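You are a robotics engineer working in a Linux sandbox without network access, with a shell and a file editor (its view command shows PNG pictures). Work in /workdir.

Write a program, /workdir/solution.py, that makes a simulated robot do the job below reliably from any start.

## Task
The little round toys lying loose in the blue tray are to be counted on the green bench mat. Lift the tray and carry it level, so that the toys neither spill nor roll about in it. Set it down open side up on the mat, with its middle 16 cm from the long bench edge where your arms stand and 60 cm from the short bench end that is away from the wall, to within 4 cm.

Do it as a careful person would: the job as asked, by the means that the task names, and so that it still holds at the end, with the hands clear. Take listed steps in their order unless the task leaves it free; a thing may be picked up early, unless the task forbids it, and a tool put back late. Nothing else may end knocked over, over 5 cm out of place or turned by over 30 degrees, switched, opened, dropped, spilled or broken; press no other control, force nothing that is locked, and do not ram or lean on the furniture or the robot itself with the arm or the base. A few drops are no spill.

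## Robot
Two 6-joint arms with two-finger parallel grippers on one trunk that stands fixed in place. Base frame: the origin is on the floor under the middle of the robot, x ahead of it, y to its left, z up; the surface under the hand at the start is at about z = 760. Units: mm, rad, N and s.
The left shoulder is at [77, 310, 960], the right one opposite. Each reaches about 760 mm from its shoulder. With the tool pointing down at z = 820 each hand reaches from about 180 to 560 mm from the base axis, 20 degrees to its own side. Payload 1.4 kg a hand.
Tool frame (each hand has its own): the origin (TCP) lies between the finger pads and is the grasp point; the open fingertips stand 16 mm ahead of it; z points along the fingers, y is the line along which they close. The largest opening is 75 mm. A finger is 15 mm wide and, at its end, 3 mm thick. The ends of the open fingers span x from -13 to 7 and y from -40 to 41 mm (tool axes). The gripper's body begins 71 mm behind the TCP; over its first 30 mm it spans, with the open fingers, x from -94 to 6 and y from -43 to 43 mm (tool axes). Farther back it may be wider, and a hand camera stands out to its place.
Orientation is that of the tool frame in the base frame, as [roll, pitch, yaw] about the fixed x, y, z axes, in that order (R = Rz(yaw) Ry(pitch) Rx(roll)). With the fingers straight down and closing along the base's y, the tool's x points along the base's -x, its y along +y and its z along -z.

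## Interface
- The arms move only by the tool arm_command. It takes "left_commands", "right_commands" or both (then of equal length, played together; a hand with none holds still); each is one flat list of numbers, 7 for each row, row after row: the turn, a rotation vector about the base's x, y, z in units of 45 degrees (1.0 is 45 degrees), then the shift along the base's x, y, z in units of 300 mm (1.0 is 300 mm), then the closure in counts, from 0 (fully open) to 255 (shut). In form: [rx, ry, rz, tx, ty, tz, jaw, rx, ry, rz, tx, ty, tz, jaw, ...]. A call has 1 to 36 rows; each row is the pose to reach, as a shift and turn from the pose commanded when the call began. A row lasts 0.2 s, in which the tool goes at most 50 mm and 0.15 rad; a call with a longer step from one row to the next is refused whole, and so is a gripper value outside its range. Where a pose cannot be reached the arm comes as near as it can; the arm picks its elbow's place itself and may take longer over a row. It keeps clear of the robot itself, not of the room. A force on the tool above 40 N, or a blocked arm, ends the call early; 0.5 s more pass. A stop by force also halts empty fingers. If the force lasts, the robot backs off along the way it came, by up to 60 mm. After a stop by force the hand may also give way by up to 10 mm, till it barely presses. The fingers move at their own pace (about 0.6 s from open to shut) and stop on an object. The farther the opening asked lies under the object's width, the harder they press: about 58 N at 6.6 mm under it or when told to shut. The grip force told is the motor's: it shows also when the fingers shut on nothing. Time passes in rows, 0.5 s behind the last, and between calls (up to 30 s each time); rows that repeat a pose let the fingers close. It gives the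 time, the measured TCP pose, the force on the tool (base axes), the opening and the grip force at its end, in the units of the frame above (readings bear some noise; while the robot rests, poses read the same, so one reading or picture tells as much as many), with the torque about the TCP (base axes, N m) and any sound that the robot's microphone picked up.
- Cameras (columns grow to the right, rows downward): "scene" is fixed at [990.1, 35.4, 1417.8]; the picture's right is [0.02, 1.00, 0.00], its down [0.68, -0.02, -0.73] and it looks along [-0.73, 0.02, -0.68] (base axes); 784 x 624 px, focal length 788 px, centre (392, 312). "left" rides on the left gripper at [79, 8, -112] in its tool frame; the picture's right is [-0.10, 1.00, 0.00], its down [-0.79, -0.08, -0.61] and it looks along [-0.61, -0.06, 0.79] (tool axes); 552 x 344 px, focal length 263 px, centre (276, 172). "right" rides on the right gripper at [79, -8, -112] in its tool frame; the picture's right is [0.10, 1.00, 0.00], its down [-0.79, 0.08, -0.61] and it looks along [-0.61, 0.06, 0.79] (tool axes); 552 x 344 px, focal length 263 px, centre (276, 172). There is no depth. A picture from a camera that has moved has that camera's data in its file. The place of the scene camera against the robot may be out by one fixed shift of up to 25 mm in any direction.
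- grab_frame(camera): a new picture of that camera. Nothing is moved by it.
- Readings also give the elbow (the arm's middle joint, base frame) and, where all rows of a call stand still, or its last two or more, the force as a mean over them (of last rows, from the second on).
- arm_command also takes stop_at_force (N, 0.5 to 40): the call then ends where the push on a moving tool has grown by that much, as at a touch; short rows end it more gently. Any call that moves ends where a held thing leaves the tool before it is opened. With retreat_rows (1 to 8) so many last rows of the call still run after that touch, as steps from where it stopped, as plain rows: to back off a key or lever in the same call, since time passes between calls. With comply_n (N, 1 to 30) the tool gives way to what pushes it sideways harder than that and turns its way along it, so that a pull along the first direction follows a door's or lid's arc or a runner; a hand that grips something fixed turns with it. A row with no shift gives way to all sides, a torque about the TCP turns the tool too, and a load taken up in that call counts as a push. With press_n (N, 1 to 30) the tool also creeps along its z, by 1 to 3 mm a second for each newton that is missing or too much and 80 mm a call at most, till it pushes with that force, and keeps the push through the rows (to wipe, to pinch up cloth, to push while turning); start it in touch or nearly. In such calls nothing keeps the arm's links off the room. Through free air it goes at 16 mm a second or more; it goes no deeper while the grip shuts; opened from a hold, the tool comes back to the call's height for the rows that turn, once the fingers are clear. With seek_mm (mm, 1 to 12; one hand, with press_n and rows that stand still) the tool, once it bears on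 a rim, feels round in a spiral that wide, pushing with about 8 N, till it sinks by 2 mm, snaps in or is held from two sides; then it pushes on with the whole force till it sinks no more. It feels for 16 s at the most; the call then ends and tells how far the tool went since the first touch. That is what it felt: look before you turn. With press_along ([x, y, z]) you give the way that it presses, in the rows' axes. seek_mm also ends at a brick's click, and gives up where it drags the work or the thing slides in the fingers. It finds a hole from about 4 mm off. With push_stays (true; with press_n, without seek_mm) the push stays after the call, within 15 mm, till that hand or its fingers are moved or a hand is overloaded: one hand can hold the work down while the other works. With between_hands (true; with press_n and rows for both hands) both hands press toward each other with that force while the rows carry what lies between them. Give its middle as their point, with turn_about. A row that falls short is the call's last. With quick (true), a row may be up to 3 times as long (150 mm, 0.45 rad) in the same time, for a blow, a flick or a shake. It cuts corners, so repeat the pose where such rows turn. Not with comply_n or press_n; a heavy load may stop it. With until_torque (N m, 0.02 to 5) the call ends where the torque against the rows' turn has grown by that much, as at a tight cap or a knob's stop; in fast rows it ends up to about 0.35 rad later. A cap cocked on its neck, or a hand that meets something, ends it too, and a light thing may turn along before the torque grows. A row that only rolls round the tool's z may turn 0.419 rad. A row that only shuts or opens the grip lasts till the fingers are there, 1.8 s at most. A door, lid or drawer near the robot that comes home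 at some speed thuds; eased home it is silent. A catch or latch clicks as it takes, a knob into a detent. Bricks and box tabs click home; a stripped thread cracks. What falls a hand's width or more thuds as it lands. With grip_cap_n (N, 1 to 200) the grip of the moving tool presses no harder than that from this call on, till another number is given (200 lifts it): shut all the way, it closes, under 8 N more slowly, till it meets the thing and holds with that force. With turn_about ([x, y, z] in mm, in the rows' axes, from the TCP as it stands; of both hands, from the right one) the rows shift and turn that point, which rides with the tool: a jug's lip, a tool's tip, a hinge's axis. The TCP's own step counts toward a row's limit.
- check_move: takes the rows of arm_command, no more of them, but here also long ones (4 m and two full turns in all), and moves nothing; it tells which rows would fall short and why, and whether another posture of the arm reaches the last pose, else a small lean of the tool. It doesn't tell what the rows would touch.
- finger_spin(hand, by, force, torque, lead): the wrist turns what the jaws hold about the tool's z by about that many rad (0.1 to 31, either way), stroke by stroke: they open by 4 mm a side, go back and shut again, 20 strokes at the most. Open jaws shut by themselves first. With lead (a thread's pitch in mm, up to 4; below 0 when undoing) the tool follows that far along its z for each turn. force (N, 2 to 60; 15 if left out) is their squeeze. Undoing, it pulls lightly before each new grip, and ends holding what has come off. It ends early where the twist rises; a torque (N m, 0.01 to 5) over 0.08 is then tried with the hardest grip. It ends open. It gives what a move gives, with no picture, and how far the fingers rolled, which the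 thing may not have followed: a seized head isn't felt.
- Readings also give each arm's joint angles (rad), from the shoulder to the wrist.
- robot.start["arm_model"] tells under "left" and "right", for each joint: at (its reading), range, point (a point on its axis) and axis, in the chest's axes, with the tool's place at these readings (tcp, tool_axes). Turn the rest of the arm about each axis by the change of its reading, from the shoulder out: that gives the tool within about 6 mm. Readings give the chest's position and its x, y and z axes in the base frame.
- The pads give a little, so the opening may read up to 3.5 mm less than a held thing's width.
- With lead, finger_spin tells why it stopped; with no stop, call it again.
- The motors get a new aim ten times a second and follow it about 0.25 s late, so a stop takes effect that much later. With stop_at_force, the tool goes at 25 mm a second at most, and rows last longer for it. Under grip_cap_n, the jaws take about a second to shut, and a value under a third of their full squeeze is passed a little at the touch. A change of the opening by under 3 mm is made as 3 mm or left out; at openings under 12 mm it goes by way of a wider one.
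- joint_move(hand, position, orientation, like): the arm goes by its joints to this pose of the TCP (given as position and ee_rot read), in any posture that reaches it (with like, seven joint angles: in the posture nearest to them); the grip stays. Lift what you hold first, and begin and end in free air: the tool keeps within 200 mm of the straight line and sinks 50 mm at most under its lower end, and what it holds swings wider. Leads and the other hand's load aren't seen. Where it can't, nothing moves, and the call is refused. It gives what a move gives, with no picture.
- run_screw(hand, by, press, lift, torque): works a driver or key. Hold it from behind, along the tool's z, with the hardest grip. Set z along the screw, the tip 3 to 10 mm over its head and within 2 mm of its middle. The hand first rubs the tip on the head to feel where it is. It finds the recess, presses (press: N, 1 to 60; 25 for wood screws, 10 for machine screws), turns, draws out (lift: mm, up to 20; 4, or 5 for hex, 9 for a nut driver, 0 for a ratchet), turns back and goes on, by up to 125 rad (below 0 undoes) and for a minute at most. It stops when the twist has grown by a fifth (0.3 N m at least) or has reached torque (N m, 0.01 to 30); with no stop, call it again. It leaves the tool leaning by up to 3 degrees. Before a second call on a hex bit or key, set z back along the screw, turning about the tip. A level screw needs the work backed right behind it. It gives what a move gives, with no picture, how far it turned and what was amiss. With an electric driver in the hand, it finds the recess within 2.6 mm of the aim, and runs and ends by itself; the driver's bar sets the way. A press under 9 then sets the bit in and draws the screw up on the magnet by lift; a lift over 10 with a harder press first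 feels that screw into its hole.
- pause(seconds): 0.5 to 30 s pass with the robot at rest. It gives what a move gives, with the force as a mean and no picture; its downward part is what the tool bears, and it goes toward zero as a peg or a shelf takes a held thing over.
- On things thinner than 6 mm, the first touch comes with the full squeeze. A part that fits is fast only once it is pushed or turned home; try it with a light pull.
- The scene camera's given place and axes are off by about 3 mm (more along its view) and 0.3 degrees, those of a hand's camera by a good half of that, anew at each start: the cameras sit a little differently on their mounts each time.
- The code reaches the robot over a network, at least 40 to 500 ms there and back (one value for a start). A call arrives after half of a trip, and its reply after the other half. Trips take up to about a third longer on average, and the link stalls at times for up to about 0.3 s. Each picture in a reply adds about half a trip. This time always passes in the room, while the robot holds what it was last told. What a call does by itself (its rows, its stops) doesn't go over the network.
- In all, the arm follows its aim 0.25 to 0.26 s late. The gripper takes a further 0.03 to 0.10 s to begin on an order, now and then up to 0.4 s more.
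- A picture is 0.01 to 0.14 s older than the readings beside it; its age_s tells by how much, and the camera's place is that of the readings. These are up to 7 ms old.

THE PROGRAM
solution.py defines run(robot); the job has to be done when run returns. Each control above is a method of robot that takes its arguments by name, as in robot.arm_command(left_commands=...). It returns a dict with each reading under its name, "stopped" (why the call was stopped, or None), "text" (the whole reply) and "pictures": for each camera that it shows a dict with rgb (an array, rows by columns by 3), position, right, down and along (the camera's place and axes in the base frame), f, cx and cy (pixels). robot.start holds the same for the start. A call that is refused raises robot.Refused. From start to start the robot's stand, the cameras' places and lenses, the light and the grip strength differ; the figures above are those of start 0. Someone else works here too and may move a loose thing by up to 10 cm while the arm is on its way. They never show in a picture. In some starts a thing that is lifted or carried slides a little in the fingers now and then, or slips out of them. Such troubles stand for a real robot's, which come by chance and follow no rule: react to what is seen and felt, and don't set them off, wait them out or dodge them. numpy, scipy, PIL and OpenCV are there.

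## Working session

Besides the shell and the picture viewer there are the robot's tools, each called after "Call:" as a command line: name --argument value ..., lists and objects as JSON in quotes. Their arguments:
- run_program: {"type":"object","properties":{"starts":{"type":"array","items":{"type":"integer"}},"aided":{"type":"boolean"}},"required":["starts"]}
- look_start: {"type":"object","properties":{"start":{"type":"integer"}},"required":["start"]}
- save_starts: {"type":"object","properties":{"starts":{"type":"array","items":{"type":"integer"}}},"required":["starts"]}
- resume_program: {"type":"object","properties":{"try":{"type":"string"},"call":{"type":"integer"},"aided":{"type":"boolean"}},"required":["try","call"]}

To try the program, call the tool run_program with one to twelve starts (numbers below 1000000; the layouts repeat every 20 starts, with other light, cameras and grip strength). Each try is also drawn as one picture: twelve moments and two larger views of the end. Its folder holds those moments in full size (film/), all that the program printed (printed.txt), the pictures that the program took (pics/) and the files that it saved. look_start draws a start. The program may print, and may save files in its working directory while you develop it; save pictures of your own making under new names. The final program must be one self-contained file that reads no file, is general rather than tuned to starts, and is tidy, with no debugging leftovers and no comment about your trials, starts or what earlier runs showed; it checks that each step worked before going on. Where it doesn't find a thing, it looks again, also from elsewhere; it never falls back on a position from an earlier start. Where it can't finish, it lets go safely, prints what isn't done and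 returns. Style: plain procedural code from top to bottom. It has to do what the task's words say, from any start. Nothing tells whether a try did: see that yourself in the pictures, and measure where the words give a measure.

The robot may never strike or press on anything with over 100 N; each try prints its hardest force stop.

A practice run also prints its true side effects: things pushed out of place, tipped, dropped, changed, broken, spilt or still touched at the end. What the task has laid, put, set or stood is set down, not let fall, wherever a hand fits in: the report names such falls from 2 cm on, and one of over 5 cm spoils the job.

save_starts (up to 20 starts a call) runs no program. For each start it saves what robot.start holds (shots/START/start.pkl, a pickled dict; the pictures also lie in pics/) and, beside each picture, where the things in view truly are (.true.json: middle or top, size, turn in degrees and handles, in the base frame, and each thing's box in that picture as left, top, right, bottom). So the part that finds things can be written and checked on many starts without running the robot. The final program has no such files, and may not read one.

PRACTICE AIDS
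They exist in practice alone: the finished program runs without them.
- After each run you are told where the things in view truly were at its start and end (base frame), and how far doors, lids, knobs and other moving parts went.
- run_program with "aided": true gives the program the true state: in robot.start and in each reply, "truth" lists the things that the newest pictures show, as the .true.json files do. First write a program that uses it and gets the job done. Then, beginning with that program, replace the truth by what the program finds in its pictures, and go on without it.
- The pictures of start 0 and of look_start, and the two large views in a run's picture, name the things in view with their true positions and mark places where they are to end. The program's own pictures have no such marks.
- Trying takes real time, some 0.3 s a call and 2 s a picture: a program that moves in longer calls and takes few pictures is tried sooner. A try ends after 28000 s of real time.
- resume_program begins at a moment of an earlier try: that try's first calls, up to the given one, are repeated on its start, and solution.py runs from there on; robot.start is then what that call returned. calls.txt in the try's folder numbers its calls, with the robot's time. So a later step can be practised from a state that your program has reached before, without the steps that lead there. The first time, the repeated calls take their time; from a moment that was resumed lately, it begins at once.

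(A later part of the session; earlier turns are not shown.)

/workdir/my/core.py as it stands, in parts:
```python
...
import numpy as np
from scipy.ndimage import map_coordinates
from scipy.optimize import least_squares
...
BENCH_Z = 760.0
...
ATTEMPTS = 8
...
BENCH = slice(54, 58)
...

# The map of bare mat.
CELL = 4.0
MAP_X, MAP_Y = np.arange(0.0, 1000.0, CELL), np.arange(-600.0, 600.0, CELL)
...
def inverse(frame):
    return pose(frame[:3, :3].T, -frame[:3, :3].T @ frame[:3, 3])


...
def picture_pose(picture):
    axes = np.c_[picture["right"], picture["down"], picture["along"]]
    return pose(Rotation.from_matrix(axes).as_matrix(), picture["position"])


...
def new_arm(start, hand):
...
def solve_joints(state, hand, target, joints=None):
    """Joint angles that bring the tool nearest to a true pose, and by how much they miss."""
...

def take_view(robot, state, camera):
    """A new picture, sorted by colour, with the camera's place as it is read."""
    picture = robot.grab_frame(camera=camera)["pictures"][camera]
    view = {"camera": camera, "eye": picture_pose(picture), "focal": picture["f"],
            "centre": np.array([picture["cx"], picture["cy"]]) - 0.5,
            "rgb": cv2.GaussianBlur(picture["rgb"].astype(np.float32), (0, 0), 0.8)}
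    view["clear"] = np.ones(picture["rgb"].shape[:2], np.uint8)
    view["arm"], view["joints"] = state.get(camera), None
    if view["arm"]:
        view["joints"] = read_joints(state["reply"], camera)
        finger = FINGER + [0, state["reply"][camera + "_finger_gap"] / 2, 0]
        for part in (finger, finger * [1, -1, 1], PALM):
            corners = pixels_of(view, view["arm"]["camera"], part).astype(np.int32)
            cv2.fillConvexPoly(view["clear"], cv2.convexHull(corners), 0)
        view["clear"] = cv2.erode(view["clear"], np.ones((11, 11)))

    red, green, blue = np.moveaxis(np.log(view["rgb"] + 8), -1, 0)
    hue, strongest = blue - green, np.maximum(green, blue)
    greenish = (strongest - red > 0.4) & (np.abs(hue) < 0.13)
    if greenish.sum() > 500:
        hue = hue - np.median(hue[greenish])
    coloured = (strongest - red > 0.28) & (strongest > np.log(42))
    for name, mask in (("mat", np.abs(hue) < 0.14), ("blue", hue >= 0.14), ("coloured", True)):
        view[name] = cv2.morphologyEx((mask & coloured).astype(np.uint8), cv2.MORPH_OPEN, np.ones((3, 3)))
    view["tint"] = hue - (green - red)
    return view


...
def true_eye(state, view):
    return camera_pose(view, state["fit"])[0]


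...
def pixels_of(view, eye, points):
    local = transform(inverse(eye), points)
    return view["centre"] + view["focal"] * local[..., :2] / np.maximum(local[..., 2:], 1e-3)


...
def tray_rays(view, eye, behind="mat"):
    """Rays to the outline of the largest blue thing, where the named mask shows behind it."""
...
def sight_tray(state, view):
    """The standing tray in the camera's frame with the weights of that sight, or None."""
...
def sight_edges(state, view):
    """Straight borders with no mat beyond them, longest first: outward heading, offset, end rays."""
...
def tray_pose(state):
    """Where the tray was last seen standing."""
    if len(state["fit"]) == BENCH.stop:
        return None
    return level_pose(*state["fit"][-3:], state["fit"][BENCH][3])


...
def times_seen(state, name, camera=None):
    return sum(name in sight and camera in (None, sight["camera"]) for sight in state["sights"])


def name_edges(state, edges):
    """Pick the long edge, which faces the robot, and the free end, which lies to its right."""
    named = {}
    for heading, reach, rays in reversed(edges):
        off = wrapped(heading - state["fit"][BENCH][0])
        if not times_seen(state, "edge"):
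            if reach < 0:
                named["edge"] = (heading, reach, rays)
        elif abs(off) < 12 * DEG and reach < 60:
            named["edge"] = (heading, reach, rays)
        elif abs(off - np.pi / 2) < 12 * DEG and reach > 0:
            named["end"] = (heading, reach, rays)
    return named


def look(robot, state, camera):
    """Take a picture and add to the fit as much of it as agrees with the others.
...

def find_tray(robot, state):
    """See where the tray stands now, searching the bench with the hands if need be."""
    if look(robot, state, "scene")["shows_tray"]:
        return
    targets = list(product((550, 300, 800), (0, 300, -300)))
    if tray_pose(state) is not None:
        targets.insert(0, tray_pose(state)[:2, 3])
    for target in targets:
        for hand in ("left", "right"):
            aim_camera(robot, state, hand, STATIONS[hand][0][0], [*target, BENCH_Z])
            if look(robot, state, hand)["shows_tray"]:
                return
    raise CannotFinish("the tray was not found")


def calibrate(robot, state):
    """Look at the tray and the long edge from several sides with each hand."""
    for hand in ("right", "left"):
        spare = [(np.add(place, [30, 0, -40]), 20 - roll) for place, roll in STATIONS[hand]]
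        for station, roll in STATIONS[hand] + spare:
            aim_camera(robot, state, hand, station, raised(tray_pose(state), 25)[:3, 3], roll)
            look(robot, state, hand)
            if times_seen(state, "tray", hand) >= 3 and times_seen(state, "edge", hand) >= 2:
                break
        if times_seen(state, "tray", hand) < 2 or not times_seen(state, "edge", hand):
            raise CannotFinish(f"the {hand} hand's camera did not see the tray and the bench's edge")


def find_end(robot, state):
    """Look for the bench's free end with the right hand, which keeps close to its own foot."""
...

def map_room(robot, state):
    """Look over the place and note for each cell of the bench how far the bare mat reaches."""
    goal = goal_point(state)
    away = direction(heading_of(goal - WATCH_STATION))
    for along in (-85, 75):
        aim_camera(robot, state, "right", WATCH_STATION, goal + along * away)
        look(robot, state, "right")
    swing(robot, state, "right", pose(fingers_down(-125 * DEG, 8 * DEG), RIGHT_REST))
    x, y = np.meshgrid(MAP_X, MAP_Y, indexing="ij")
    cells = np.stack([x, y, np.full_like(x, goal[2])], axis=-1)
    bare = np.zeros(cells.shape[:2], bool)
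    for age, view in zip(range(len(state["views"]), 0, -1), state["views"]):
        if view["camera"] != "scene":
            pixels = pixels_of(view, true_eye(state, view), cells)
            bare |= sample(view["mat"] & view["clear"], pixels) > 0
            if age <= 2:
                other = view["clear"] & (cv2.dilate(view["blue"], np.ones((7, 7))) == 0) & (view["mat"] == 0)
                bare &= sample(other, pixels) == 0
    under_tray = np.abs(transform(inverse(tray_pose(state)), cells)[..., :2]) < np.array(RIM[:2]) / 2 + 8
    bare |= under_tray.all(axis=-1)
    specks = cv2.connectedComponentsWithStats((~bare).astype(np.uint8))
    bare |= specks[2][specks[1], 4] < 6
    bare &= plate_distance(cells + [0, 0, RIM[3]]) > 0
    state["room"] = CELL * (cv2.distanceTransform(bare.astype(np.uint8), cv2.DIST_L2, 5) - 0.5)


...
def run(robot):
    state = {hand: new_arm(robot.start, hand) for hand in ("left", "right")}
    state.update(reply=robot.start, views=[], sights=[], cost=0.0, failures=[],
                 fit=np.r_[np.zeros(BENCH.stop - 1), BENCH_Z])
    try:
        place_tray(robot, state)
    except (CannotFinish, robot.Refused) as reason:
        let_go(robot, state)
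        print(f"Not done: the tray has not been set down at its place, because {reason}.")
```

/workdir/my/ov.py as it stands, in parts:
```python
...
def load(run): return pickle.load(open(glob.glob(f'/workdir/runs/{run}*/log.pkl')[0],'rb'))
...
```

View /workdir/my/v12022.png

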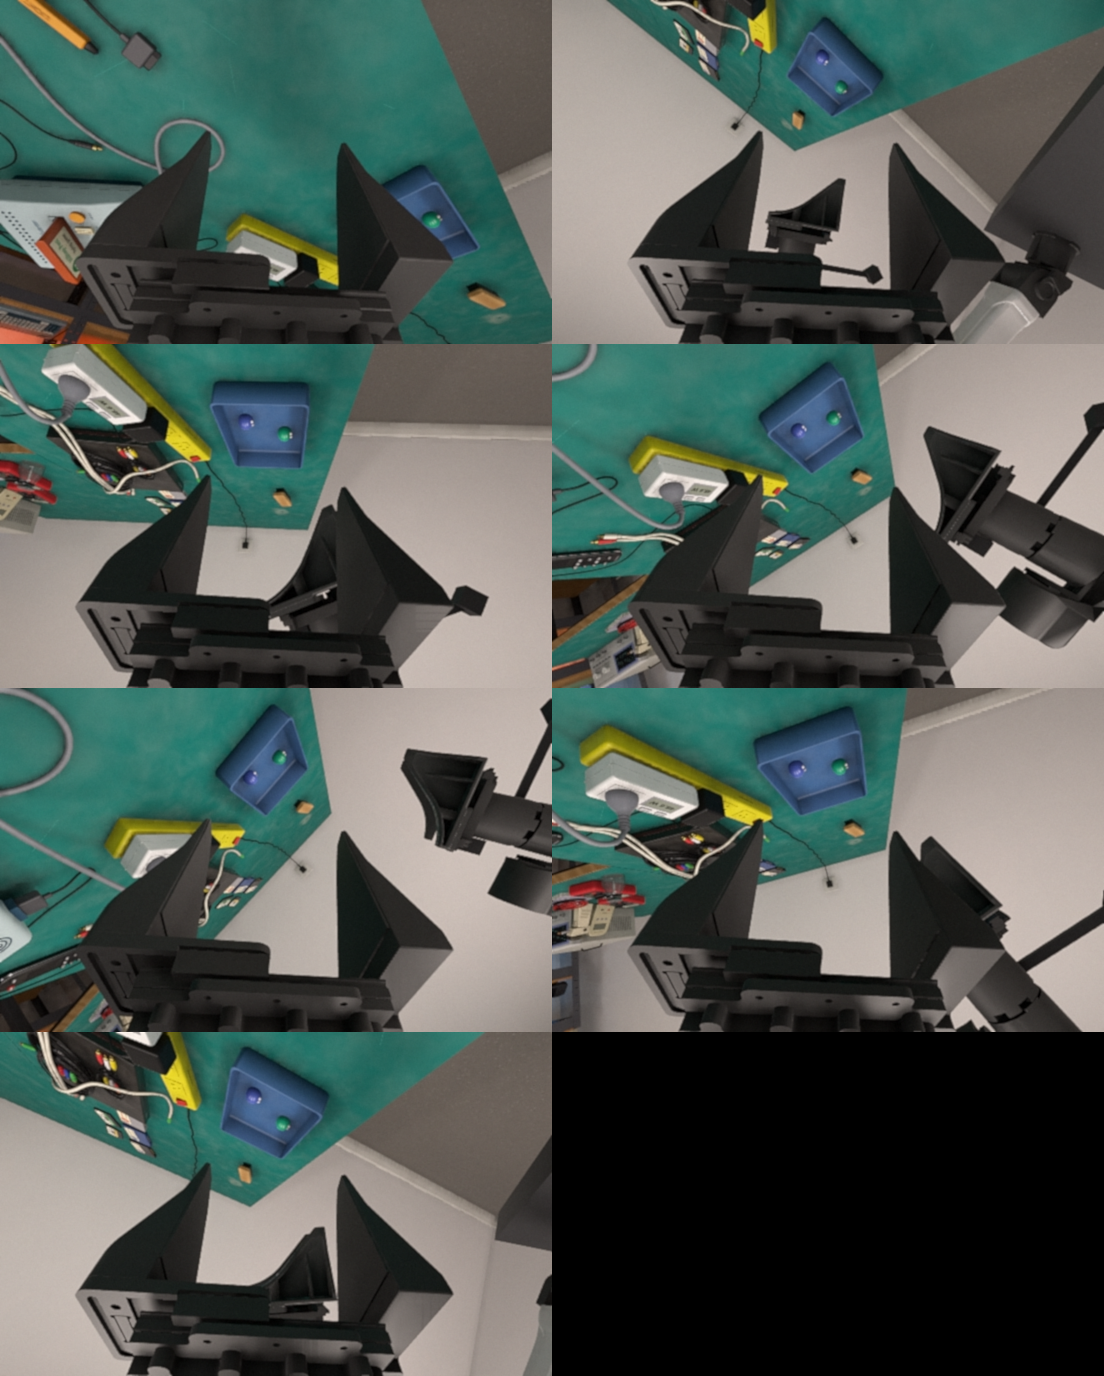

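```bash
cd /workdir && cat my/replay.py | head -70; cat my/dbg.py | head -70; cat runs/017_start12022/pics/006_right.json | cut -c1-600; ls shots | tr '\n' ' '
```

```text
import pickle,sys,numpy as np,importlib
sys.path.insert(0,'/workdir/my')
import core as C
np.set_printoptions(precision=2,suppress=True,linewidth=200)
class Stop(BaseException): pass
class Fake:
    class Refused(Exception): pass
    def __init__(s,run,upto=None):
        s.L=pickle.load(open(f'/workdir/runs/{run}/log.pkl','rb'));s.start=s.L[0][2];s.i=0;s.upto=upto
    def nxt(s,kind):
        s.i+=1
        if s.upto and s.i>s.upto or s.i>=len(s.L): raise Stop()
        assert s.L[s.i][0]==kind,(s.i,kind)
        return s.L[s.i][2]
    def arm_command(s,**k): return s.nxt('arm')
    def grab_frame(s,**k): return s.nxt('grab')
def replay(run,upto):
    r=Fake(run,upto)
    st={h:C.new_arm(r.start,h) for h in('left','right')}
    st.update(reply=r.start,views=[],sights=[],cost=0.0,failures=[],fit=np.r_[np.zeros(C.BENCH.stop-1),C.BENCH_Z])
    try: C.place_tray(r,st)
    except Stop: pass
    return r,st


# ---- development wrapper
import pickle as _pk, time as _tm, traceback as _tb
_run=run
def run(robot):
    np.set_printoptions(precision=1,suppress=True,linewidth=200)
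    LOG=[('start',None,robot.start)];OUT=open('dbg.txt','w');G=globals()
    def P(*a): print(*a,file=OUT,flush=True)
    def tr(r):
        return ' '.join(f"{'T' if 'tray' in t['name'] else 'b'}{t['centre']}"+(f"y{t['yaw']} tilt{t['tilt']} {t['foot_top_z']}" if 'tray' in t['name'] else '') for t in r.get('truth') or [] if 'tray' in t['name'] or 'toy' in t['name']).replace('.0','')
    class R:
        start=robot.start;Refused=robot.Refused
        def arm_command(s,**k):
            r=robot.arm_command(**k);LOG.append(('arm',k,dict(r)))
            ex=[l for l in r['text'].split('\n') if not l.startswith(('left_','right_','chest','time','left joints','right joints'))]
            if ex or r['stopped']: P('  !!',r['time'],r['stopped'],ex)
            return r
        def grab_frame(s,**k):
            r=robot.grab_frame(**k);LOG.append(('grab',k,dict(r)));return r
        def __getattr__(s,n): return getattr(robot,n)
    def wrap(name,after):
        f=G[name]
        def g(*a,**k):
            t=_tm.process_time();r=f(*a,**k);after(r,_tm.process_time()-t,*a,**k);return r
        G[name]=g
    def fp(T): return None if T is None else np.r_[T[:3,3],np.degrees([heading_of(T[:,0]),tilt_of(T)])]
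    last=[0,0]
    def a_look(v,t,robot,s,cam):
        new=len(s['sights'])>last[1];x=s['sights'][-1] if new else {}
        P(len(LOG)-1,'look',cam,[k for k in('tray','edge','end') if k in x],x.get('spot'),'dcost %.1f'%(s['cost']-last[0]),'tray',fp(tray_pose(s)),'goal',goal_point(s),'h%.1f'%np.degrees(s['fit'][BENCH][0]),'cpu%.1f'%t,tr(LOG[-1][2]));last[:]=s['cost'],len(s['sights'])
    wrap('look',a_look)
    def a_glide(ok,t,robot,s,target,*a,**k):
        e=offset(target,true_tool(s,'left'))
        P(len(LOG)-1,'glide t%.1f'%s['reply']['time'],ok,target[:3,3],'err',np.degrees(e[:3]),e[3:],'trim',np.degrees(s['left']['trim']),'gap',s['reply']['left_finger_gap'],'F',s['reply']['left_force'])
    wrap('glide',a_glide)
    def a_hand(r,t,robot,s,exp,piv,sp):
        e=None if r is None else offset(np.eye(4),r@inverse(exp))
        P(len(LOG)-1,'  inhand',None if r is None else (np.degrees(e[:3]),e[3:],fp(true_tool(s,'left')@r)),tr(LOG[-1][2]))
    wrap('sight_close',a_hand)
    def a_plan(r,t,s,toys):
        g=tray_pose(s)@r[0]
        P('plan cpu%.1f'%t,'grip',r[0][:3,3],'head %.0f lean %.0f'%(np.degrees(heading_of(-g[:,0])),np.degrees(np.arcsin(-g[2,0]))),'place',fp(r[1]),'shift',r[1][:3,3]-goal_point(s),'room %.0f'%room_at(s,transform(r[1],TRAY_AREA)).min(),'toycells',len(toys))
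        im=cv2.applyColorMap((s['room']*4).clip(0,255).astype(np.uint8),cv2.COLORMAP_VIRIDIS);im[s['room']<=0]=0
        for T,c in((r[1],(0,0,255)),(tray_pose(s),(255,255,255))):
            for p in transform(T,TRAY_AREA[:20]): im[int(p[0]/CELL),int((p[1]+600)/CELL)]=c
        for p in transform(tray_pose(s),toys): im[int(p[0]/CELL),int((p[1]+600)/CELL)]=(255,0,255)
        cv2.imwrite('room%d.png'%len(LOG),cv2.resize(im[::-1,::-1],None,fx=3,fy=3,interpolation=0))
    wrap('plan_carry',a_plan)
    try: _run(R())
    except Exception: P(_tb.format_exc());raise
    finally: _pk.dump(LOG,open('log.pkl','wb'))


def tilt_of(frame):
    return np.arccos(min(1.0, frame[2, 2]))
{"position": [217.2, -299.9, 1101.7], "right": [-0.7907, 0.2597, -0.5544], "down": [-0.4079, 0.452, 0.7933], "along": [0.4566, 0.8534, -0.2515], "f": 262.8, "cx": 276.0, "cy": 172.0, "age_s": 0.053}
0 1 10 11 12 13 14 15 16 17 18 19 2 3 4 5 6 7 8 9 
```

Call:
save_starts --starts '[12022]'

```text
shots/12022: start.pkl, pics/000_scene.true.json, pics/000_right.true.json, pics/000_left.true.json
```

```bash
cd /workdir && cat > my/colour1.py <<'E'
import pickle,sys,json,glob,numpy as np,cv2
sys.path.insert(0,'/workdir/my')
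import core as C
np.set_printoptions(precision=2,suppress=True,linewidth=200)
S=pickle.load(open('shots/12022/start.pkl','rb'))
st={h:C.new_arm(S,h) for h in('left','right')}
st.update(reply=dict(S),views=[],sights=[],cost=0.0,failures=[],fit=np.r_[np.zeros(C.BENCH.stop-1),C.BENCH_Z])
class R:
    def grab_frame(s,camera): return {'pictures':{camera:s.p}}
r=R();out=[]
for f in sorted(glob.glob('runs/017_start12022/pics/*.png'))[3:]:
    cam=f.split('_')[-1][:-4]
    p=json.load(open(f[:-4]+'.json'));p['rgb']=cv2.imread(f)[...,::-1].copy();r.p=p
    if cam!='scene':
        tool=C.picture_pose(p)@C.inverse(st[cam]['camera'])
        j=st[cam]['aim']
        z=dict(st);z['fit']=np.zeros_like(st['fit'])
        j,m=C.solve_joints(z,cam,tool,j)
        st['reply'][cam+'_joint angles']=np.insert(j,2,0)
    v=C.take_view(r,st,cam)
    rays=C.tray_rays(v,C.true_eye(st,v))
    t=C.sight_tray(st,v);e=C.sight_edges(st,v)
    n=len(st['sights']);C.look(r,st,cam)
    print(f[-13:],len(rays),t is not None,[(round(np.degrees(a)),round(b)) for a,b,_ in e],[k for k in('tray','edge','end') if k in st['sights'][-1]] if len(st['sights'])>n else None,st['cost'])
    im=p['rgb'][...,::-1].copy()//2
    im[v['mat']>0]=(0,160,0);im[v['blue']>0]=(255,80,0)
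    for q in C.pixels_of(v,np.eye(4),rays): im[int(q[1]),int(q[0])]=(0,0,255)
    out.append(cv2.resize(im,(552,344)))
cv2.imwrite('my/v12022b.png',np.vstack([np.hstack(out[i:i+2]) for i in range(0,len(out),2)]))
E
python3 my/colour1.py
```

```text
001_scene.png 21 False [(44, 658), (-137, -645)] ['edge'] 1.0964301823382018e-26
/003_left.png 179 True [(-51, 889), (-97, 527)] ['tray', 'end'] 1.360616834018035
006_right.png 114 True [(135, -170)] ['tray'] 3.353120725598392
008_right.png 162 True [(135, -164)] ['tray'] 5.3920132508360785
011_right.png 132 True [(134, -165), (-35, 1082)] ['tray'] 9.372135075699386
013_right.png 121 True [(135, -166), (-44, 1030), (-27, 1047)] ['tray', 'end'] 13.017083869765056
016_right.png 163 True [(135, -165)] ['tray'] 17.110076689625632
018_right.png 147 True [(135, -166)] ['tray'] 17.996840250535595
```

View /workdir/my/v12022b.png

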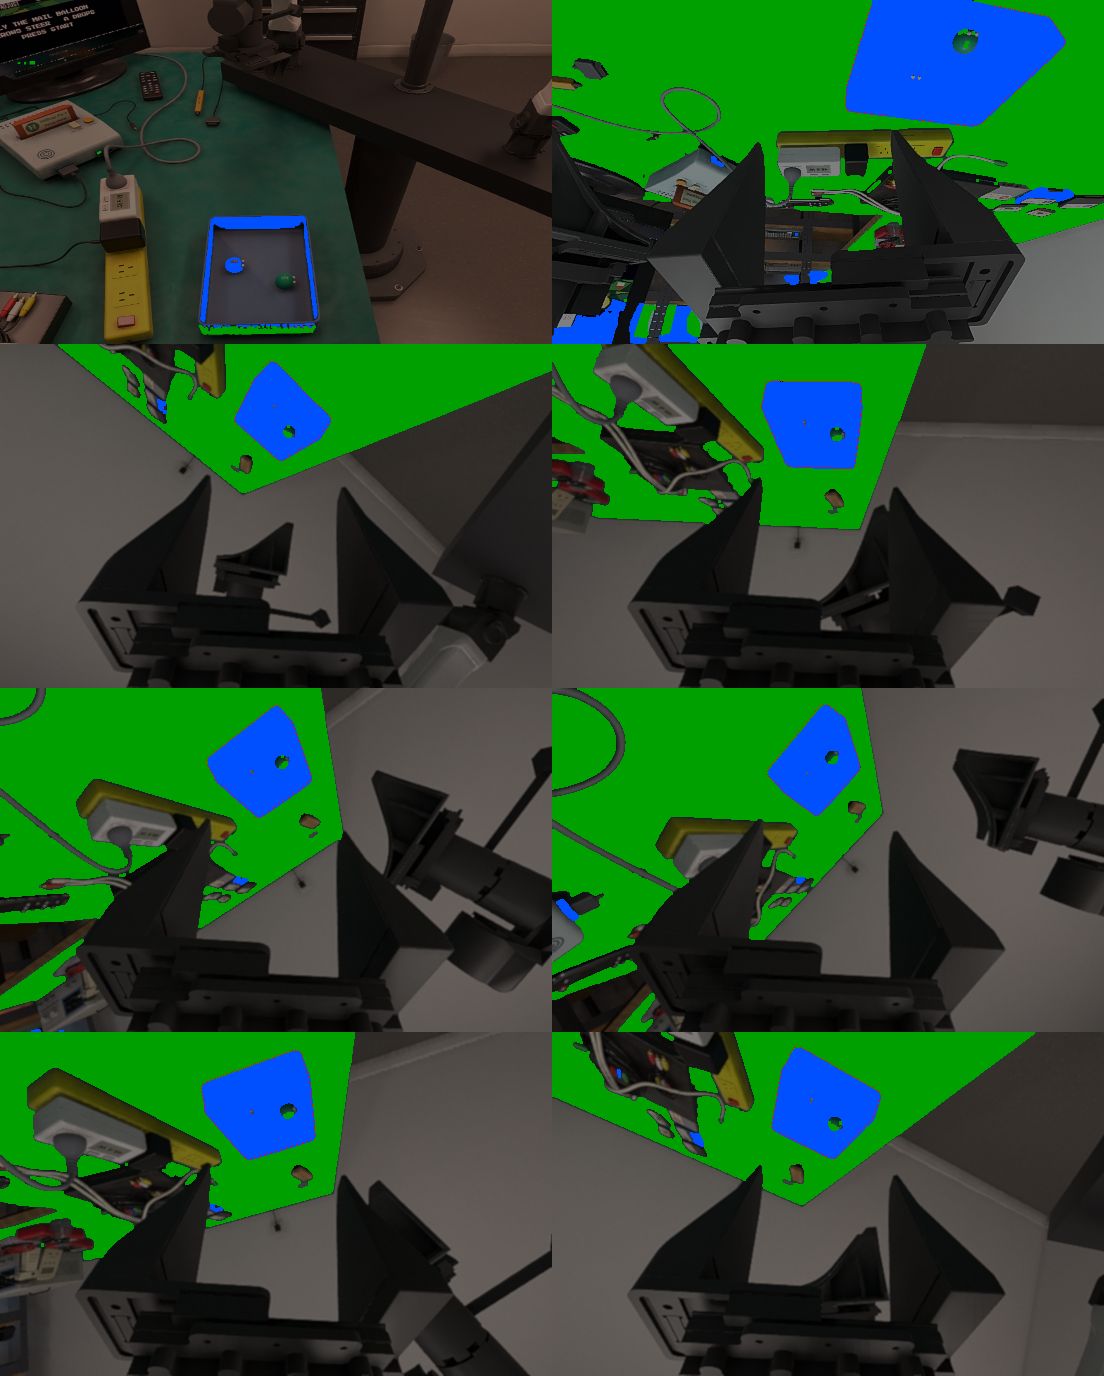

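Call:
save_starts --starts '[200,201,202,203,204,205,206,207,208,209,210,211,212,213,214,215,216,217,218,219]'

```text
shots/200: start.pkl, pics/000_scene.true.json, pics/000_right.true.json, pics/000_left.true.json
shots/201: start.pkl, pics/000_scene.true.json, pics/000_right.true.json, pics/000_left.true.json
shots/202: start.pkl, pics/000_scene.true.json, pics/000_right.true.json, pics/000_left.true.json
shots/203: start.pkl, pics/000_scene.true.json, pics/000_right.true.json, pics/000_left.true.json
shots/204: start.pkl, pics/000_scene.true.json, pics/000_right.true.json, pics/000_left.true.json
shots/205: start.pkl, pics/000_scene.true.json, pics/000_right.true.json, pics/000_left.true.json
shots/206: start.pkl, pics/000_scene.true.json, pics/000_right.true.json, pics/000_left.true.json
shots/207: start.pkl, pics/000_scene.true.json, pics/000_right.true.json, pics/000_left.true.json
shots/208: start.pkl, pics/000_scene.true.json, pics/000_right.true.json, pics/000_left.true.json
shots/209: start.pkl, pics/000_scene.true.json, pics/000_right.true.json, pics/000_left.true.json
shots/210: start.pkl, pics/000_scene.true.json, pics/000_right.true.json, pics/000_left.true.json
shots/211: start.pkl, pics/000_scene.true.json, pics/000_right.true.json, pics/000_left.true.json
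shots/212: start.pkl, pics/000_scene.true.json, pics/000_right.true.json, pics/000_left.true.json
shots/213: start.pkl, pics/000_scene.true.json, pics/000_right.true.json, pics/000_left.true.json
shots/214: start.pkl, pics/000_scene.true.json, pics/000_right.true.json, pics/000_left.true.json
shots/215: start.pkl, pics/000_scene.true.json, pics/000_right.true.json, pics/000_left.true.json
shots/216: start.pkl, pics/000_scene.true.json, pics/000_right.true.json, pics/000_left.true.json
shots/217: start.pkl, pics/000_scene.true.json, pics/000_right.true.json, pics/000_left.true.json
shots/218: start.pkl, pics/000_scene.true.json, pics/000_right.true.json, pics/000_left.true.json
shots/219: start.pkl, pics/000_scene.true.json, pics/000_right.true.json, pics/000_left.true.json
```

Call:
save_starts --starts '[220,221,222,223,224,225,226,227,228,229,230,231,232,233,234,235,236,237,238,239]'

```text
shots/220: start.pkl, pics/000_scene.true.json, pics/000_right.true.json, pics/000_left.true.json
shots/221: start.pkl, pics/000_scene.true.json, pics/000_right.true.json, pics/000_left.true.json
shots/222: start.pkl, pics/000_scene.true.json, pics/000_right.true.json, pics/000_left.true.json
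shots/223: start.pkl, pics/000_scene.true.json, pics/000_right.true.json, pics/000_left.true.json
shots/224: start.pkl, pics/000_scene.true.json, pics/000_right.true.json, pics/000_left.true.json
shots/225: start.pkl, pics/000_scene.true.json, pics/000_right.true.json, pics/000_left.true.json
shots/226: start.pkl, pics/000_scene.true.json, pics/000_right.true.json, pics/000_left.true.json
shots/227: start.pkl, pics/000_scene.true.json, pics/000_right.true.json, pics/000_left.true.json
shots/228: start.pkl, pics/000_scene.true.json, pics/000_right.true.json, pics/000_left.true.json
shots/229: start.pkl, pics/000_scene.true.json, pics/000_right.true.json, pics/000_left.true.json
shots/230: start.pkl, pics/000_scene.true.json, pics/000_right.true.json, pics/000_left.true.json
shots/231: start.pkl, pics/000_scene.true.json, pics/000_right.true.json, pics/000_left.true.json
shots/232: start.pkl, pics/000_scene.true.json, pics/000_right.true.json, pics/000_left.true.json
shots/233: start.pkl, pics/000_scene.true.json, pics/000_right.true.json, pics/000_left.true.json
shots/234: start.pkl, pics/000_scene.true.json, pics/000_right.true.json, pics/000_left.true.json
shots/235: start.pkl, pics/000_scene.true.json, pics/000_right.true.json, pics/000_left.true.json
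shots/236: start.pkl, pics/000_scene.true.json, pics/000_right.true.json, pics/000_left.true.json
shots/237: start.pkl, pics/000_scene.true.json, pics/000_right.true.json, pics/000_left.true.json
shots/238: start.pkl, pics/000_scene.true.json, pics/000_right.true.json, pics/000_left.true.json
shots/239: start.pkl, pics/000_scene.true.json, pics/000_right.true.json, pics/000_left.true.json
```

Call:
save_starts --starts '[240,241,242,243,244,245,246,247,248,249,250,251,252,253,254,255,256,257,258,259]'

```text
shots/240: start.pkl, pics/000_scene.true.json, pics/000_right.true.json, pics/000_left.true.json
shots/241: start.pkl, pics/000_scene.true.json, pics/000_right.true.json, pics/000_left.true.json
shots/242: start.pkl, pics/000_scene.true.json, pics/000_right.true.json, pics/000_left.true.json
shots/243: start.pkl, pics/000_scene.true.json, pics/000_right.true.json, pics/000_left.true.json
shots/244: start.pkl, pics/000_scene.true.json, pics/000_right.true.json, pics/000_left.true.json
shots/245: start.pkl, pics/000_scene.true.json, pics/000_right.true.json, pics/000_left.true.json
shots/246: start.pkl, pics/000_scene.true.json, pics/000_right.true.json, pics/000_left.true.json
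shots/247: start.pkl, pics/000_scene.true.json, pics/000_right.true.json, pics/000_left.true.json
shots/248: start.pkl, pics/000_scene.true.json, pics/000_right.true.json, pics/000_left.true.json
shots/249: start.pkl, pics/000_scene.true.json, pics/000_right.true.json, pics/000_left.true.json
shots/250: start.pkl, pics/000_scene.true.json, pics/000_right.true.json, pics/000_left.true.json
shots/251: start.pkl, pics/000_scene.true.json, pics/000_right.true.json, pics/000_left.true.json
shots/252: start.pkl, pics/000_scene.true.json, pics/000_right.true.json, pics/000_left.true.json
shots/253: start.pkl, pics/000_scene.true.json, pics/000_right.true.json, pics/000_left.true.json
shots/254: start.pkl, pics/000_scene.true.json, pics/000_right.true.json, pics/000_left.true.json
shots/255: start.pkl, pics/000_scene.true.json, pics/000_right.true.json, pics/000_left.true.json
shots/256: start.pkl, pics/000_scene.true.json, pics/000_right.true.json, pics/000_left.true.json
shots/257: start.pkl, pics/000_scene.true.json, pics/000_right.true.json, pics/000_left.true.json
shots/258: start.pkl, pics/000_scene.true.json, pics/000_right.true.json, pics/000_left.true.json
shots/259: start.pkl, pics/000_scene.true.json, pics/000_right.true.json, pics/000_left.true.json
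```

Call:
save_starts --starts '[260,261,262,263,264,265,266,267,268,269,270,271,272,273,274,275,276,277,278,279]'

```text
shots/260: start.pkl, pics/000_scene.true.json, pics/000_right.true.json, pics/000_left.true.json
shots/261: start.pkl, pics/000_scene.true.json, pics/000_right.true.json, pics/000_left.true.json
shots/262: start.pkl, pics/000_scene.true.json, pics/000_right.true.json, pics/000_left.true.json
shots/263: start.pkl, pics/000_scene.true.json, pics/000_right.true.json, pics/000_left.true.json
shots/264: start.pkl, pics/000_scene.true.json, pics/000_right.true.json, pics/000_left.true.json
shots/265: start.pkl, pics/000_scene.true.json, pics/000_right.true.json, pics/000_left.true.json
shots/266: start.pkl, pics/000_scene.true.json, pics/000_right.true.json, pics/000_left.true.json
shots/267: start.pkl, pics/000_scene.true.json, pics/000_right.true.json, pics/000_left.true.json
shots/268: start.pkl, pics/000_scene.true.json, pics/000_right.true.json, pics/000_left.true.json
shots/269: start.pkl, pics/000_scene.true.json, pics/000_right.true.json, pics/000_left.true.json
shots/270: start.pkl, pics/000_scene.true.json, pics/000_right.true.json, pics/000_left.true.json
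shots/271: start.pkl, pics/000_scene.true.json, pics/000_right.true.json, pics/000_left.true.json
shots/272: start.pkl, pics/000_scene.true.json, pics/000_right.true.json, pics/000_left.true.json
shots/273: start.pkl, pics/000_scene.true.json, pics/000_right.true.json, pics/000_left.true.json
shots/274: start.pkl, pics/000_scene.true.json, pics/000_right.true.json, pics/000_left.true.json
shots/275: start.pkl, pics/000_scene.true.json, pics/000_right.true.json, pics/000_left.true.json
shots/276: start.pkl, pics/000_scene.true.json, pics/000_right.true.json, pics/000_left.true.json
shots/277: start.pkl, pics/000_scene.true.json, pics/000_right.true.json, pics/000_left.true.json
shots/278: start.pkl, pics/000_scene.true.json, pics/000_right.true.json, pics/000_left.true.json
shots/279: start.pkl, pics/000_scene.true.json, pics/000_right.true.json, pics/000_left.true.json
```

```bash
cd /workdir && cat > my/colour2.py <<'E'
import pickle,sys,json,glob,os,numpy as np,cv2
from scipy.ndimage import gaussian_filter,maximum_filter
np.set_printoptions(precision=2,suppress=True,linewidth=200)
starts=sorted(int(s) for s in os.listdir('shots'))
def chroma(rgb):
    r,g,b=np.moveaxis(np.log(cv2.GaussianBlur(rgb.astype(np.float32),(0,0),0.8)+8),-1,0)
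    return g-r,b-g,np.maximum(g,b)
rows={c:[] for c in('scene','left','right')}
for s in starts:
    for c in rows:
        rgb=cv2.imread(f'shots/{s}/pics/000_{c}.png')[...,::-1]
        u,v,L=chroma(rgb)
        ok=L>np.log(42)
        H,_,_=np.histogram2d(u[ok],v[ok],bins=[np.arange(-1,2.5,.02),np.arange(-1,1,.02)])
        H=gaussian_filter(H,2)
        # grey mode and mat mode
        uu=np.arange(-1,2.5,.02)[:-1]+.01;vv=np.arange(-1,1,.02)[:-1]+.01
        gi=np.unravel_index(np.argmax(H*(uu<0.2)[:,None]),H.shape)
        m=(u>uu[gi[0]]+0.35)&ok&(v-vv[gi[1]]<0.12)
        t=(u>uu[gi[0]]+0.15)&ok&(v-vv[gi[1]]>0.2)
        rows[c].append([s,uu[gi[0]],vv[gi[1]],np.median(u[m]),np.median(v[m]),np.exp(np.median(L[m]))-8,m.mean(),*( [np.median(u[t]),np.median(v[t])] if t.sum()>100 else [np.nan]*2)])
for c in rows:
    R=np.array(rows[c]);print(c,'start greyU greyV matU matV matL share trayU trayV')
    for q in(0,5,50,95,100): print(q,np.nanpercentile(R,q,axis=0)[1:])
    print(R[np.argsort(R[:,4])[[0,1,2,-2,-1]]])
    print('mat-grey U',np.percentile(R[:,3]-R[:,1],[0,5,50,95,100]),'V',np.percentile(R[:,4]-R[:,2],[0,5,50,95,100]))
pickle.dump(rows,open('my/colour_rows.pkl','wb'))
E
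python3 my/colour2.py
```

```text
scene start greyU greyV matU matV matL share trayU trayV
0 [ -0.27  -0.15   0.45  -0.2  106.49   0.15  -0.01   0.13]
5 [ -0.05  -0.05   0.66  -0.1  108.65   0.21   0.21   0.23]
50 [ -0.01   0.01   0.73  -0.03 125.12   0.29   0.31   0.31]
95 [  0.05   0.07   0.8    0.02 144.73   0.36   0.4    0.37]
100 [  0.09   0.07   0.84   0.04 172.69   0.4    0.43   0.38]
[[12022.      -0.27    -0.15     0.45    -0.2    109.18     0.31    -0.01     0.13]
 [  265.      -0.09    -0.11     0.68    -0.14   121.87     0.21     0.19     0.2 ]
 [  244.      -0.11    -0.07     0.6     -0.12   122.8      0.29     0.24     0.27]
 [  212.       0.07     0.05     0.77     0.02   122.92     0.34     0.4      0.38]
 [  271.       0.07     0.07     0.78     0.04   132.8      0.25     0.4      0.36]]
mat-grey U [0.68 0.69 0.73 0.78 0.81] V [-0.07 -0.06 -0.04 -0.03 -0.02]
left start greyU greyV matU matV matL share trayU trayV
0 [ -0.11  -0.11   0.65  -0.12 105.52   0.06   0.25   0.26]
5 [ -0.05  -0.07   0.7   -0.09 111.56   0.07   0.3    0.29]
50 [ -0.01  -0.01   0.75  -0.04 133.42   0.11   0.36   0.35]
95 [  0.03   0.03   0.8    0.01 163.02   0.36   0.4    0.39]
100 [  0.07   0.07   0.83   0.04 209.76   0.39   0.43   0.42]
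[[265.    -0.09  -0.11   0.7   -0.12 120.16   0.08   0.29   0.27]
 [214.    -0.11  -0.09   0.65  -0.11 149.66   0.11   0.25   0.26]
 [226.    -0.07  -0.09   0.7   -0.11 137.56   0.09   0.29   0.26]
 [ 13.     0.07   0.05   0.83   0.02 124.34   0.09   0.43   0.4 ]
 [269.     0.03   0.07   0.76   0.04 128.26   0.37   0.39   0.42]]
mat-grey U [0.71 0.72 0.76 0.79 0.8 ] V [-0.04 -0.04 -0.03 -0.02 -0.01]
right start greyU greyV matU matV matL share trayU trayV
0 [ -0.13  -0.09   0.63  -0.13 104.9    0.41   0.29   0.26]
5 [ -0.05  -0.05   0.71  -0.09 110.5    0.43   0.34   0.29]
50 [ -0.01   0.01   0.76  -0.04 132.21   0.51   0.39   0.35]
95 [  0.07   0.07   0.83   0.02 150.99   0.56   0.45   0.4 ]
100 [  0.09   0.09   0.87   0.04 186.73   0.56   0.49   0.43]
[[208.    -0.09  -0.09   0.67  -0.13 118.37   0.55   0.29   0.27]
 [257.    -0.13  -0.09   0.63  -0.12 153.86   0.41   0.3    0.27]
 [270.    -0.05  -0.09   0.73  -0.12 114.96   0.5    0.33   0.27]
 [218.     0.07   0.07   0.84   0.03 130.07   0.53   0.45   0.4 ]
 [249.     0.03   0.09   0.8    0.04 147.4    0.52   0.41   0.43]]
mat-grey U [0.74 0.75 0.77 0.79 0.79] V [-0.06 -0.06 -0.04 -0.03 -0.03]
```

```bash
cd /workdir && cp my/core.py my/core_v1.py && python3 - <<'E'
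p='my/core.py'
s=open(p).read()
def rep(a,b):
    global s
    assert s.count(a)==1,a
    s=s.replace(a,b)
rep('from scipy.ndimage import map_coordinates','from scipy.ndimage import gaussian_filter, map_coordinates')
rep('''# The map of bare mat.
''','''# The mat's colour against grey, as log ratios of green to red and of blue to green.
MAT_TINT = (0.75, -0.04)

# The map of bare mat.
''')
rep('''def take_view(robot, state, camera):
''','''def colour_gains(picture):
    """Gains that undo a camera's colour cast, found as the cast that suits both the greys and the mat."""
    red, green, blue = np.log(cv2.blur(picture["rgb"].astype(np.float32), (3, 3)) + 8).reshape(-1, 3).T
    tints = np.c_[green - red, blue - green][green > np.log(42)]
    bounds = np.arange(-0.71, 0.72, 0.02)
    grey, mat = (gaussian_filter(np.histogram2d(*(tints - tint).T, bins=bounds)[0], 2) for tint in (0, MAT_TINT))
    cast = bounds[list(np.unravel_index((grey * (mat + 1)).argmax(), grey.shape))] + 0.01
    return np.exp([cast[0], 0, -cast[1]]).astype(np.float32)


def take_view(robot, state, camera):
''')
rep('''"rgb": cv2.GaussianBlur(picture["rgb"].astype(np.float32), (0, 0), 0.8)}''','''"rgb": cv2.GaussianBlur(picture["rgb"] * state["gains"][camera], (0, 0), 0.8)}''')
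rep('''            if reach < 0:
''','''            if -450 < reach < 0:
''')
rep('''def find_tray(robot, state):
    """See where the tray stands now, searching the bench with the hands if need be."""
    if look(robot, state, "scene")["shows_tray"]:
        return
    targets''','''def search_tray(robot, state):
    """Search the bench for the tray with the hands, beginning where it last stood."""
    targets''')
rep('''def calibrate(robot, state):
''','''def find_tray(robot, state):
    if not look(robot, state, "scene")["shows_tray"]:
        search_tray(robot, state)


def calibrate(robot, state):
''')
rep('''def map_room(robot, state):
''','''def survey(robot, state, find):
    """Measure the tray, the bench and the hands' errors, taking nothing over from before."""
    state.update(views=[], sights=[], cost=0.0, fit=np.r_[np.zeros(BENCH.stop - 1), BENCH_Z])
    find(robot, state)
    calibrate(robot, state)
    find_end(robot, state)


def map_room(robot, state):
''')
rep('''    find_tray(robot, state)
    calibrate(robot, state)
    find_end(robot, state)
    for attempt in range(ATTEMPTS + 1):
''','''    try:
        survey(robot, state, find_tray)
    except CannotFinish as reason:
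        print(f"Looking again with the hands alone, because {reason}.")
        survey(robot, state, search_tray)
    for attempt in range(ATTEMPTS + 1):
''')
rep('''    state.update(reply=robot.start, views=[], sights=[], cost=0.0, failures=[],
                 fit=np.r_[np.zeros(BENCH.stop - 1), BENCH_Z])
''','''    state["gains"] = {camera: colour_gains(picture) for camera, picture in robot.start["pictures"].items()}
    state.update(reply=robot.start, failures=[])
''')
open(p,'w').write(s)
E
cat > my/colour3.py <<'E'
import pickle,sys,json,glob,os,numpy as np,cv2
sys.path.insert(0,'/workdir/my')
import core as C
from multiprocessing import Pool
np.set_printoptions(precision=2,suppress=True,linewidth=200)
class R:
    def grab_frame(s,camera): return {'pictures':{camera:s.P[camera]}}
def one(a):
    s,gain=a
    S=pickle.load(open(f'shots/{s}/start.pkl','rb'))
    for c,p in S['pictures'].items(): p['rgb']=np.clip(p['rgb']*np.array(gain),0,255).astype(np.uint8)
    st={h:C.new_arm(S,h) for h in('left','right')}
    st['gains']={c:C.colour_gains(p) for c,p in S['pictures'].items()}
    st.update(reply=S,views=[],sights=[],cost=0.0,failures=[],fit=np.r_[np.zeros(C.BENCH.stop-1),C.BENCH_Z])
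    r=R();r.P=S['pictures']
    v=C.look(r,st,'scene')
    b=st['fit'][C.BENCH]
    T=C.tray_pose(st)
    miss=np.nan if T is None else min(np.hypot(*(T[:2,3]-q)) for q in((636,99),(601,134),(566,170)))
    return s,v['shows_tray'],C.times_seen(st,'edge'),np.degrees(b[0])%360,b[1],miss,*np.log(np.r_[[st['gains'][c][[0,2]] for c in('scene','left','right')]].ravel())
if __name__=='__main__':
    starts=sorted(int(s) for s in os.listdir('shots'))
    gains=eval(sys.argv[1]) if len(sys.argv)>1 else [(1,1,1)]
    base=None
    for gain in gains:
        with Pool(os.cpu_count()) as P: X=np.array(P.map(one,[(s,gain) for s in starts]),float)
        if base is None: base=X
        ok=X[:,2]>0
        print(gain,'n',len(X),'tray',X[:,1].sum(),'edge',ok.sum(),'heading',X[ok,3].min().round(1),X[ok,3].max().round(1),'reach',X[ok,4].min().round(),X[ok,4].max().round(),'miss max',np.nanmax(X[:,5]).round(1))
        e=X[:,6:]-base[:,6:]+np.tile(np.log(np.array(gain)[[0,2]]/gain[1]),3)
        print('   gain residual',np.abs(e).max(0),' no tray:',X[X[:,1]==0,0][:15])
E
nproc; time python3 my/colour3.py "[(1,1,1),(1.3,1,.8),(.75,1,1.25),(.8,1,.8),(1.2,1,1.2),(.55,.55,.55),(1.5,1.5,1.5)]"
```

```text
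2
(1, 1, 1) n 101 tray 101.0 edge 96 heading 128.9 153.0 reach -378.0 -75.0 miss max 31.2
   gain residual [0. 0. 0. 0. 0. 0.]  no tray: []
(1.3, 1, 0.8) n 101 tray 101.0 edge 95 heading 129.1 152.9 reach -284.0 -68.0 miss max 31.5
   gain residual [0.04 0.02 0.04 0.02 0.04 0.02]  no tray: []
(0.75, 1, 1.25) n 101 tray 101.0 edge 96 heading 128.0 153.0 reach -377.0 -63.0 miss max 31.0
   gain residual [0.03 0.02 0.05 0.02 0.05 0.02]  no tray: []
(0.8, 1, 0.8) n 101 tray 101.0 edge 96 heading 131.6 152.8 reach -377.0 -87.0 miss max 31.5
   gain residual [0.02 0.02 0.02 0.02 0.02 0.02]  no tray: []
(1.2, 1, 1.2) n 101 tray 101.0 edge 97 heading 128.0 153.0 reach -242.0 -63.0 miss max 31.1
   gain residual [0.04 0.02 0.02 0.02 0.04 0.02]  no tray: []
(0.55, 0.55, 0.55) n 101 tray 101.0 edge 97 heading 131.1 153.1 reach -382.0 -86.0 miss max 27.6
   gain residual [0.02 0.02 0.02 0.02 0.02 0.02]  no tray: []
(1.5, 1.5, 1.5) n 101 tray 101.0 edge 95 heading 131.7 153.0 reach -288.0 -88.0 miss max 33.3
   gain residual [0.02 0.02 0.02 0.02 0.02 0.02]  no tray: []
real	1m35.845s
user	3m5.757s
sys	0m1.953s
```

```bash
cd /workdir && cat > my/colour4.py <<'E'
import pickle,sys,json,glob,os,numpy as np,cv2
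sys.path.insert(0,'/workdir/my')
import core as C
np.set_printoptions(precision=2,suppress=True,linewidth=200)
class R:
    def grab_frame(s,camera): return {'pictures':{camera:s.P[camera]}}
out=[]
for s in sorted(int(s) for s in os.listdir('shots')):
    S=pickle.load(open(f'shots/{s}/start.pkl','rb'))
    st={h:C.new_arm(S,h) for h in('left','right')}
    st['gains']={c:C.colour_gains(p) for c,p in S['pictures'].items()}
    st.update(reply=S,views=[],sights=[],cost=0.0,failures=[],fit=np.r_[np.zeros(C.BENCH.stop-1),C.BENCH_Z])
    r=R();r.P=S['pictures']
    v=C.take_view(r,st,'scene');E=C.sight_edges(st,v);n=C.name_edges(st,E)
    if 'edge' in n and abs(np.degrees(n['edge'][0])%360-135)>1.5:
        px=C.pixels_of(v,np.eye(4),n['edge'][2])
        print(s,[(round(np.degrees(a)),round(b)) for a,b,_ in E],'length px',np.linalg.norm(px[0]-px[1]).round())
        im=S['pictures']['scene']['rgb'][...,::-1].copy()
        im[v['mat']>0]=im[v['mat']>0]//2+np.array([0,120,0],np.uint8)
        cv2.line(im,*[tuple(int(x) for x in p) for p in px],(0,0,255),4)
        cv2.putText(im,str(s),(10,40),0,1.3,(0,255,255),3)
        out.append(cv2.resize(im,None,fx=.5,fy=.5,interpolation=cv2.INTER_AREA))
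out=out[:6]
while len(out)%3: out.append(out[0]*0)
cv2.imwrite('my/v.png',np.vstack([np.hstack(out[i:i+3]) for i in range(0,len(out),3)]))
E
python3 my/colour4.py
```

```text
213 [(-70, 560), (152, -382)] length px 599.0
222 [(-91, 326), (153, -217)] length px 49.0
223 [(131, -190), (130, -201)] length px 97.0
242 [(129, -71)] length px 55.0
```

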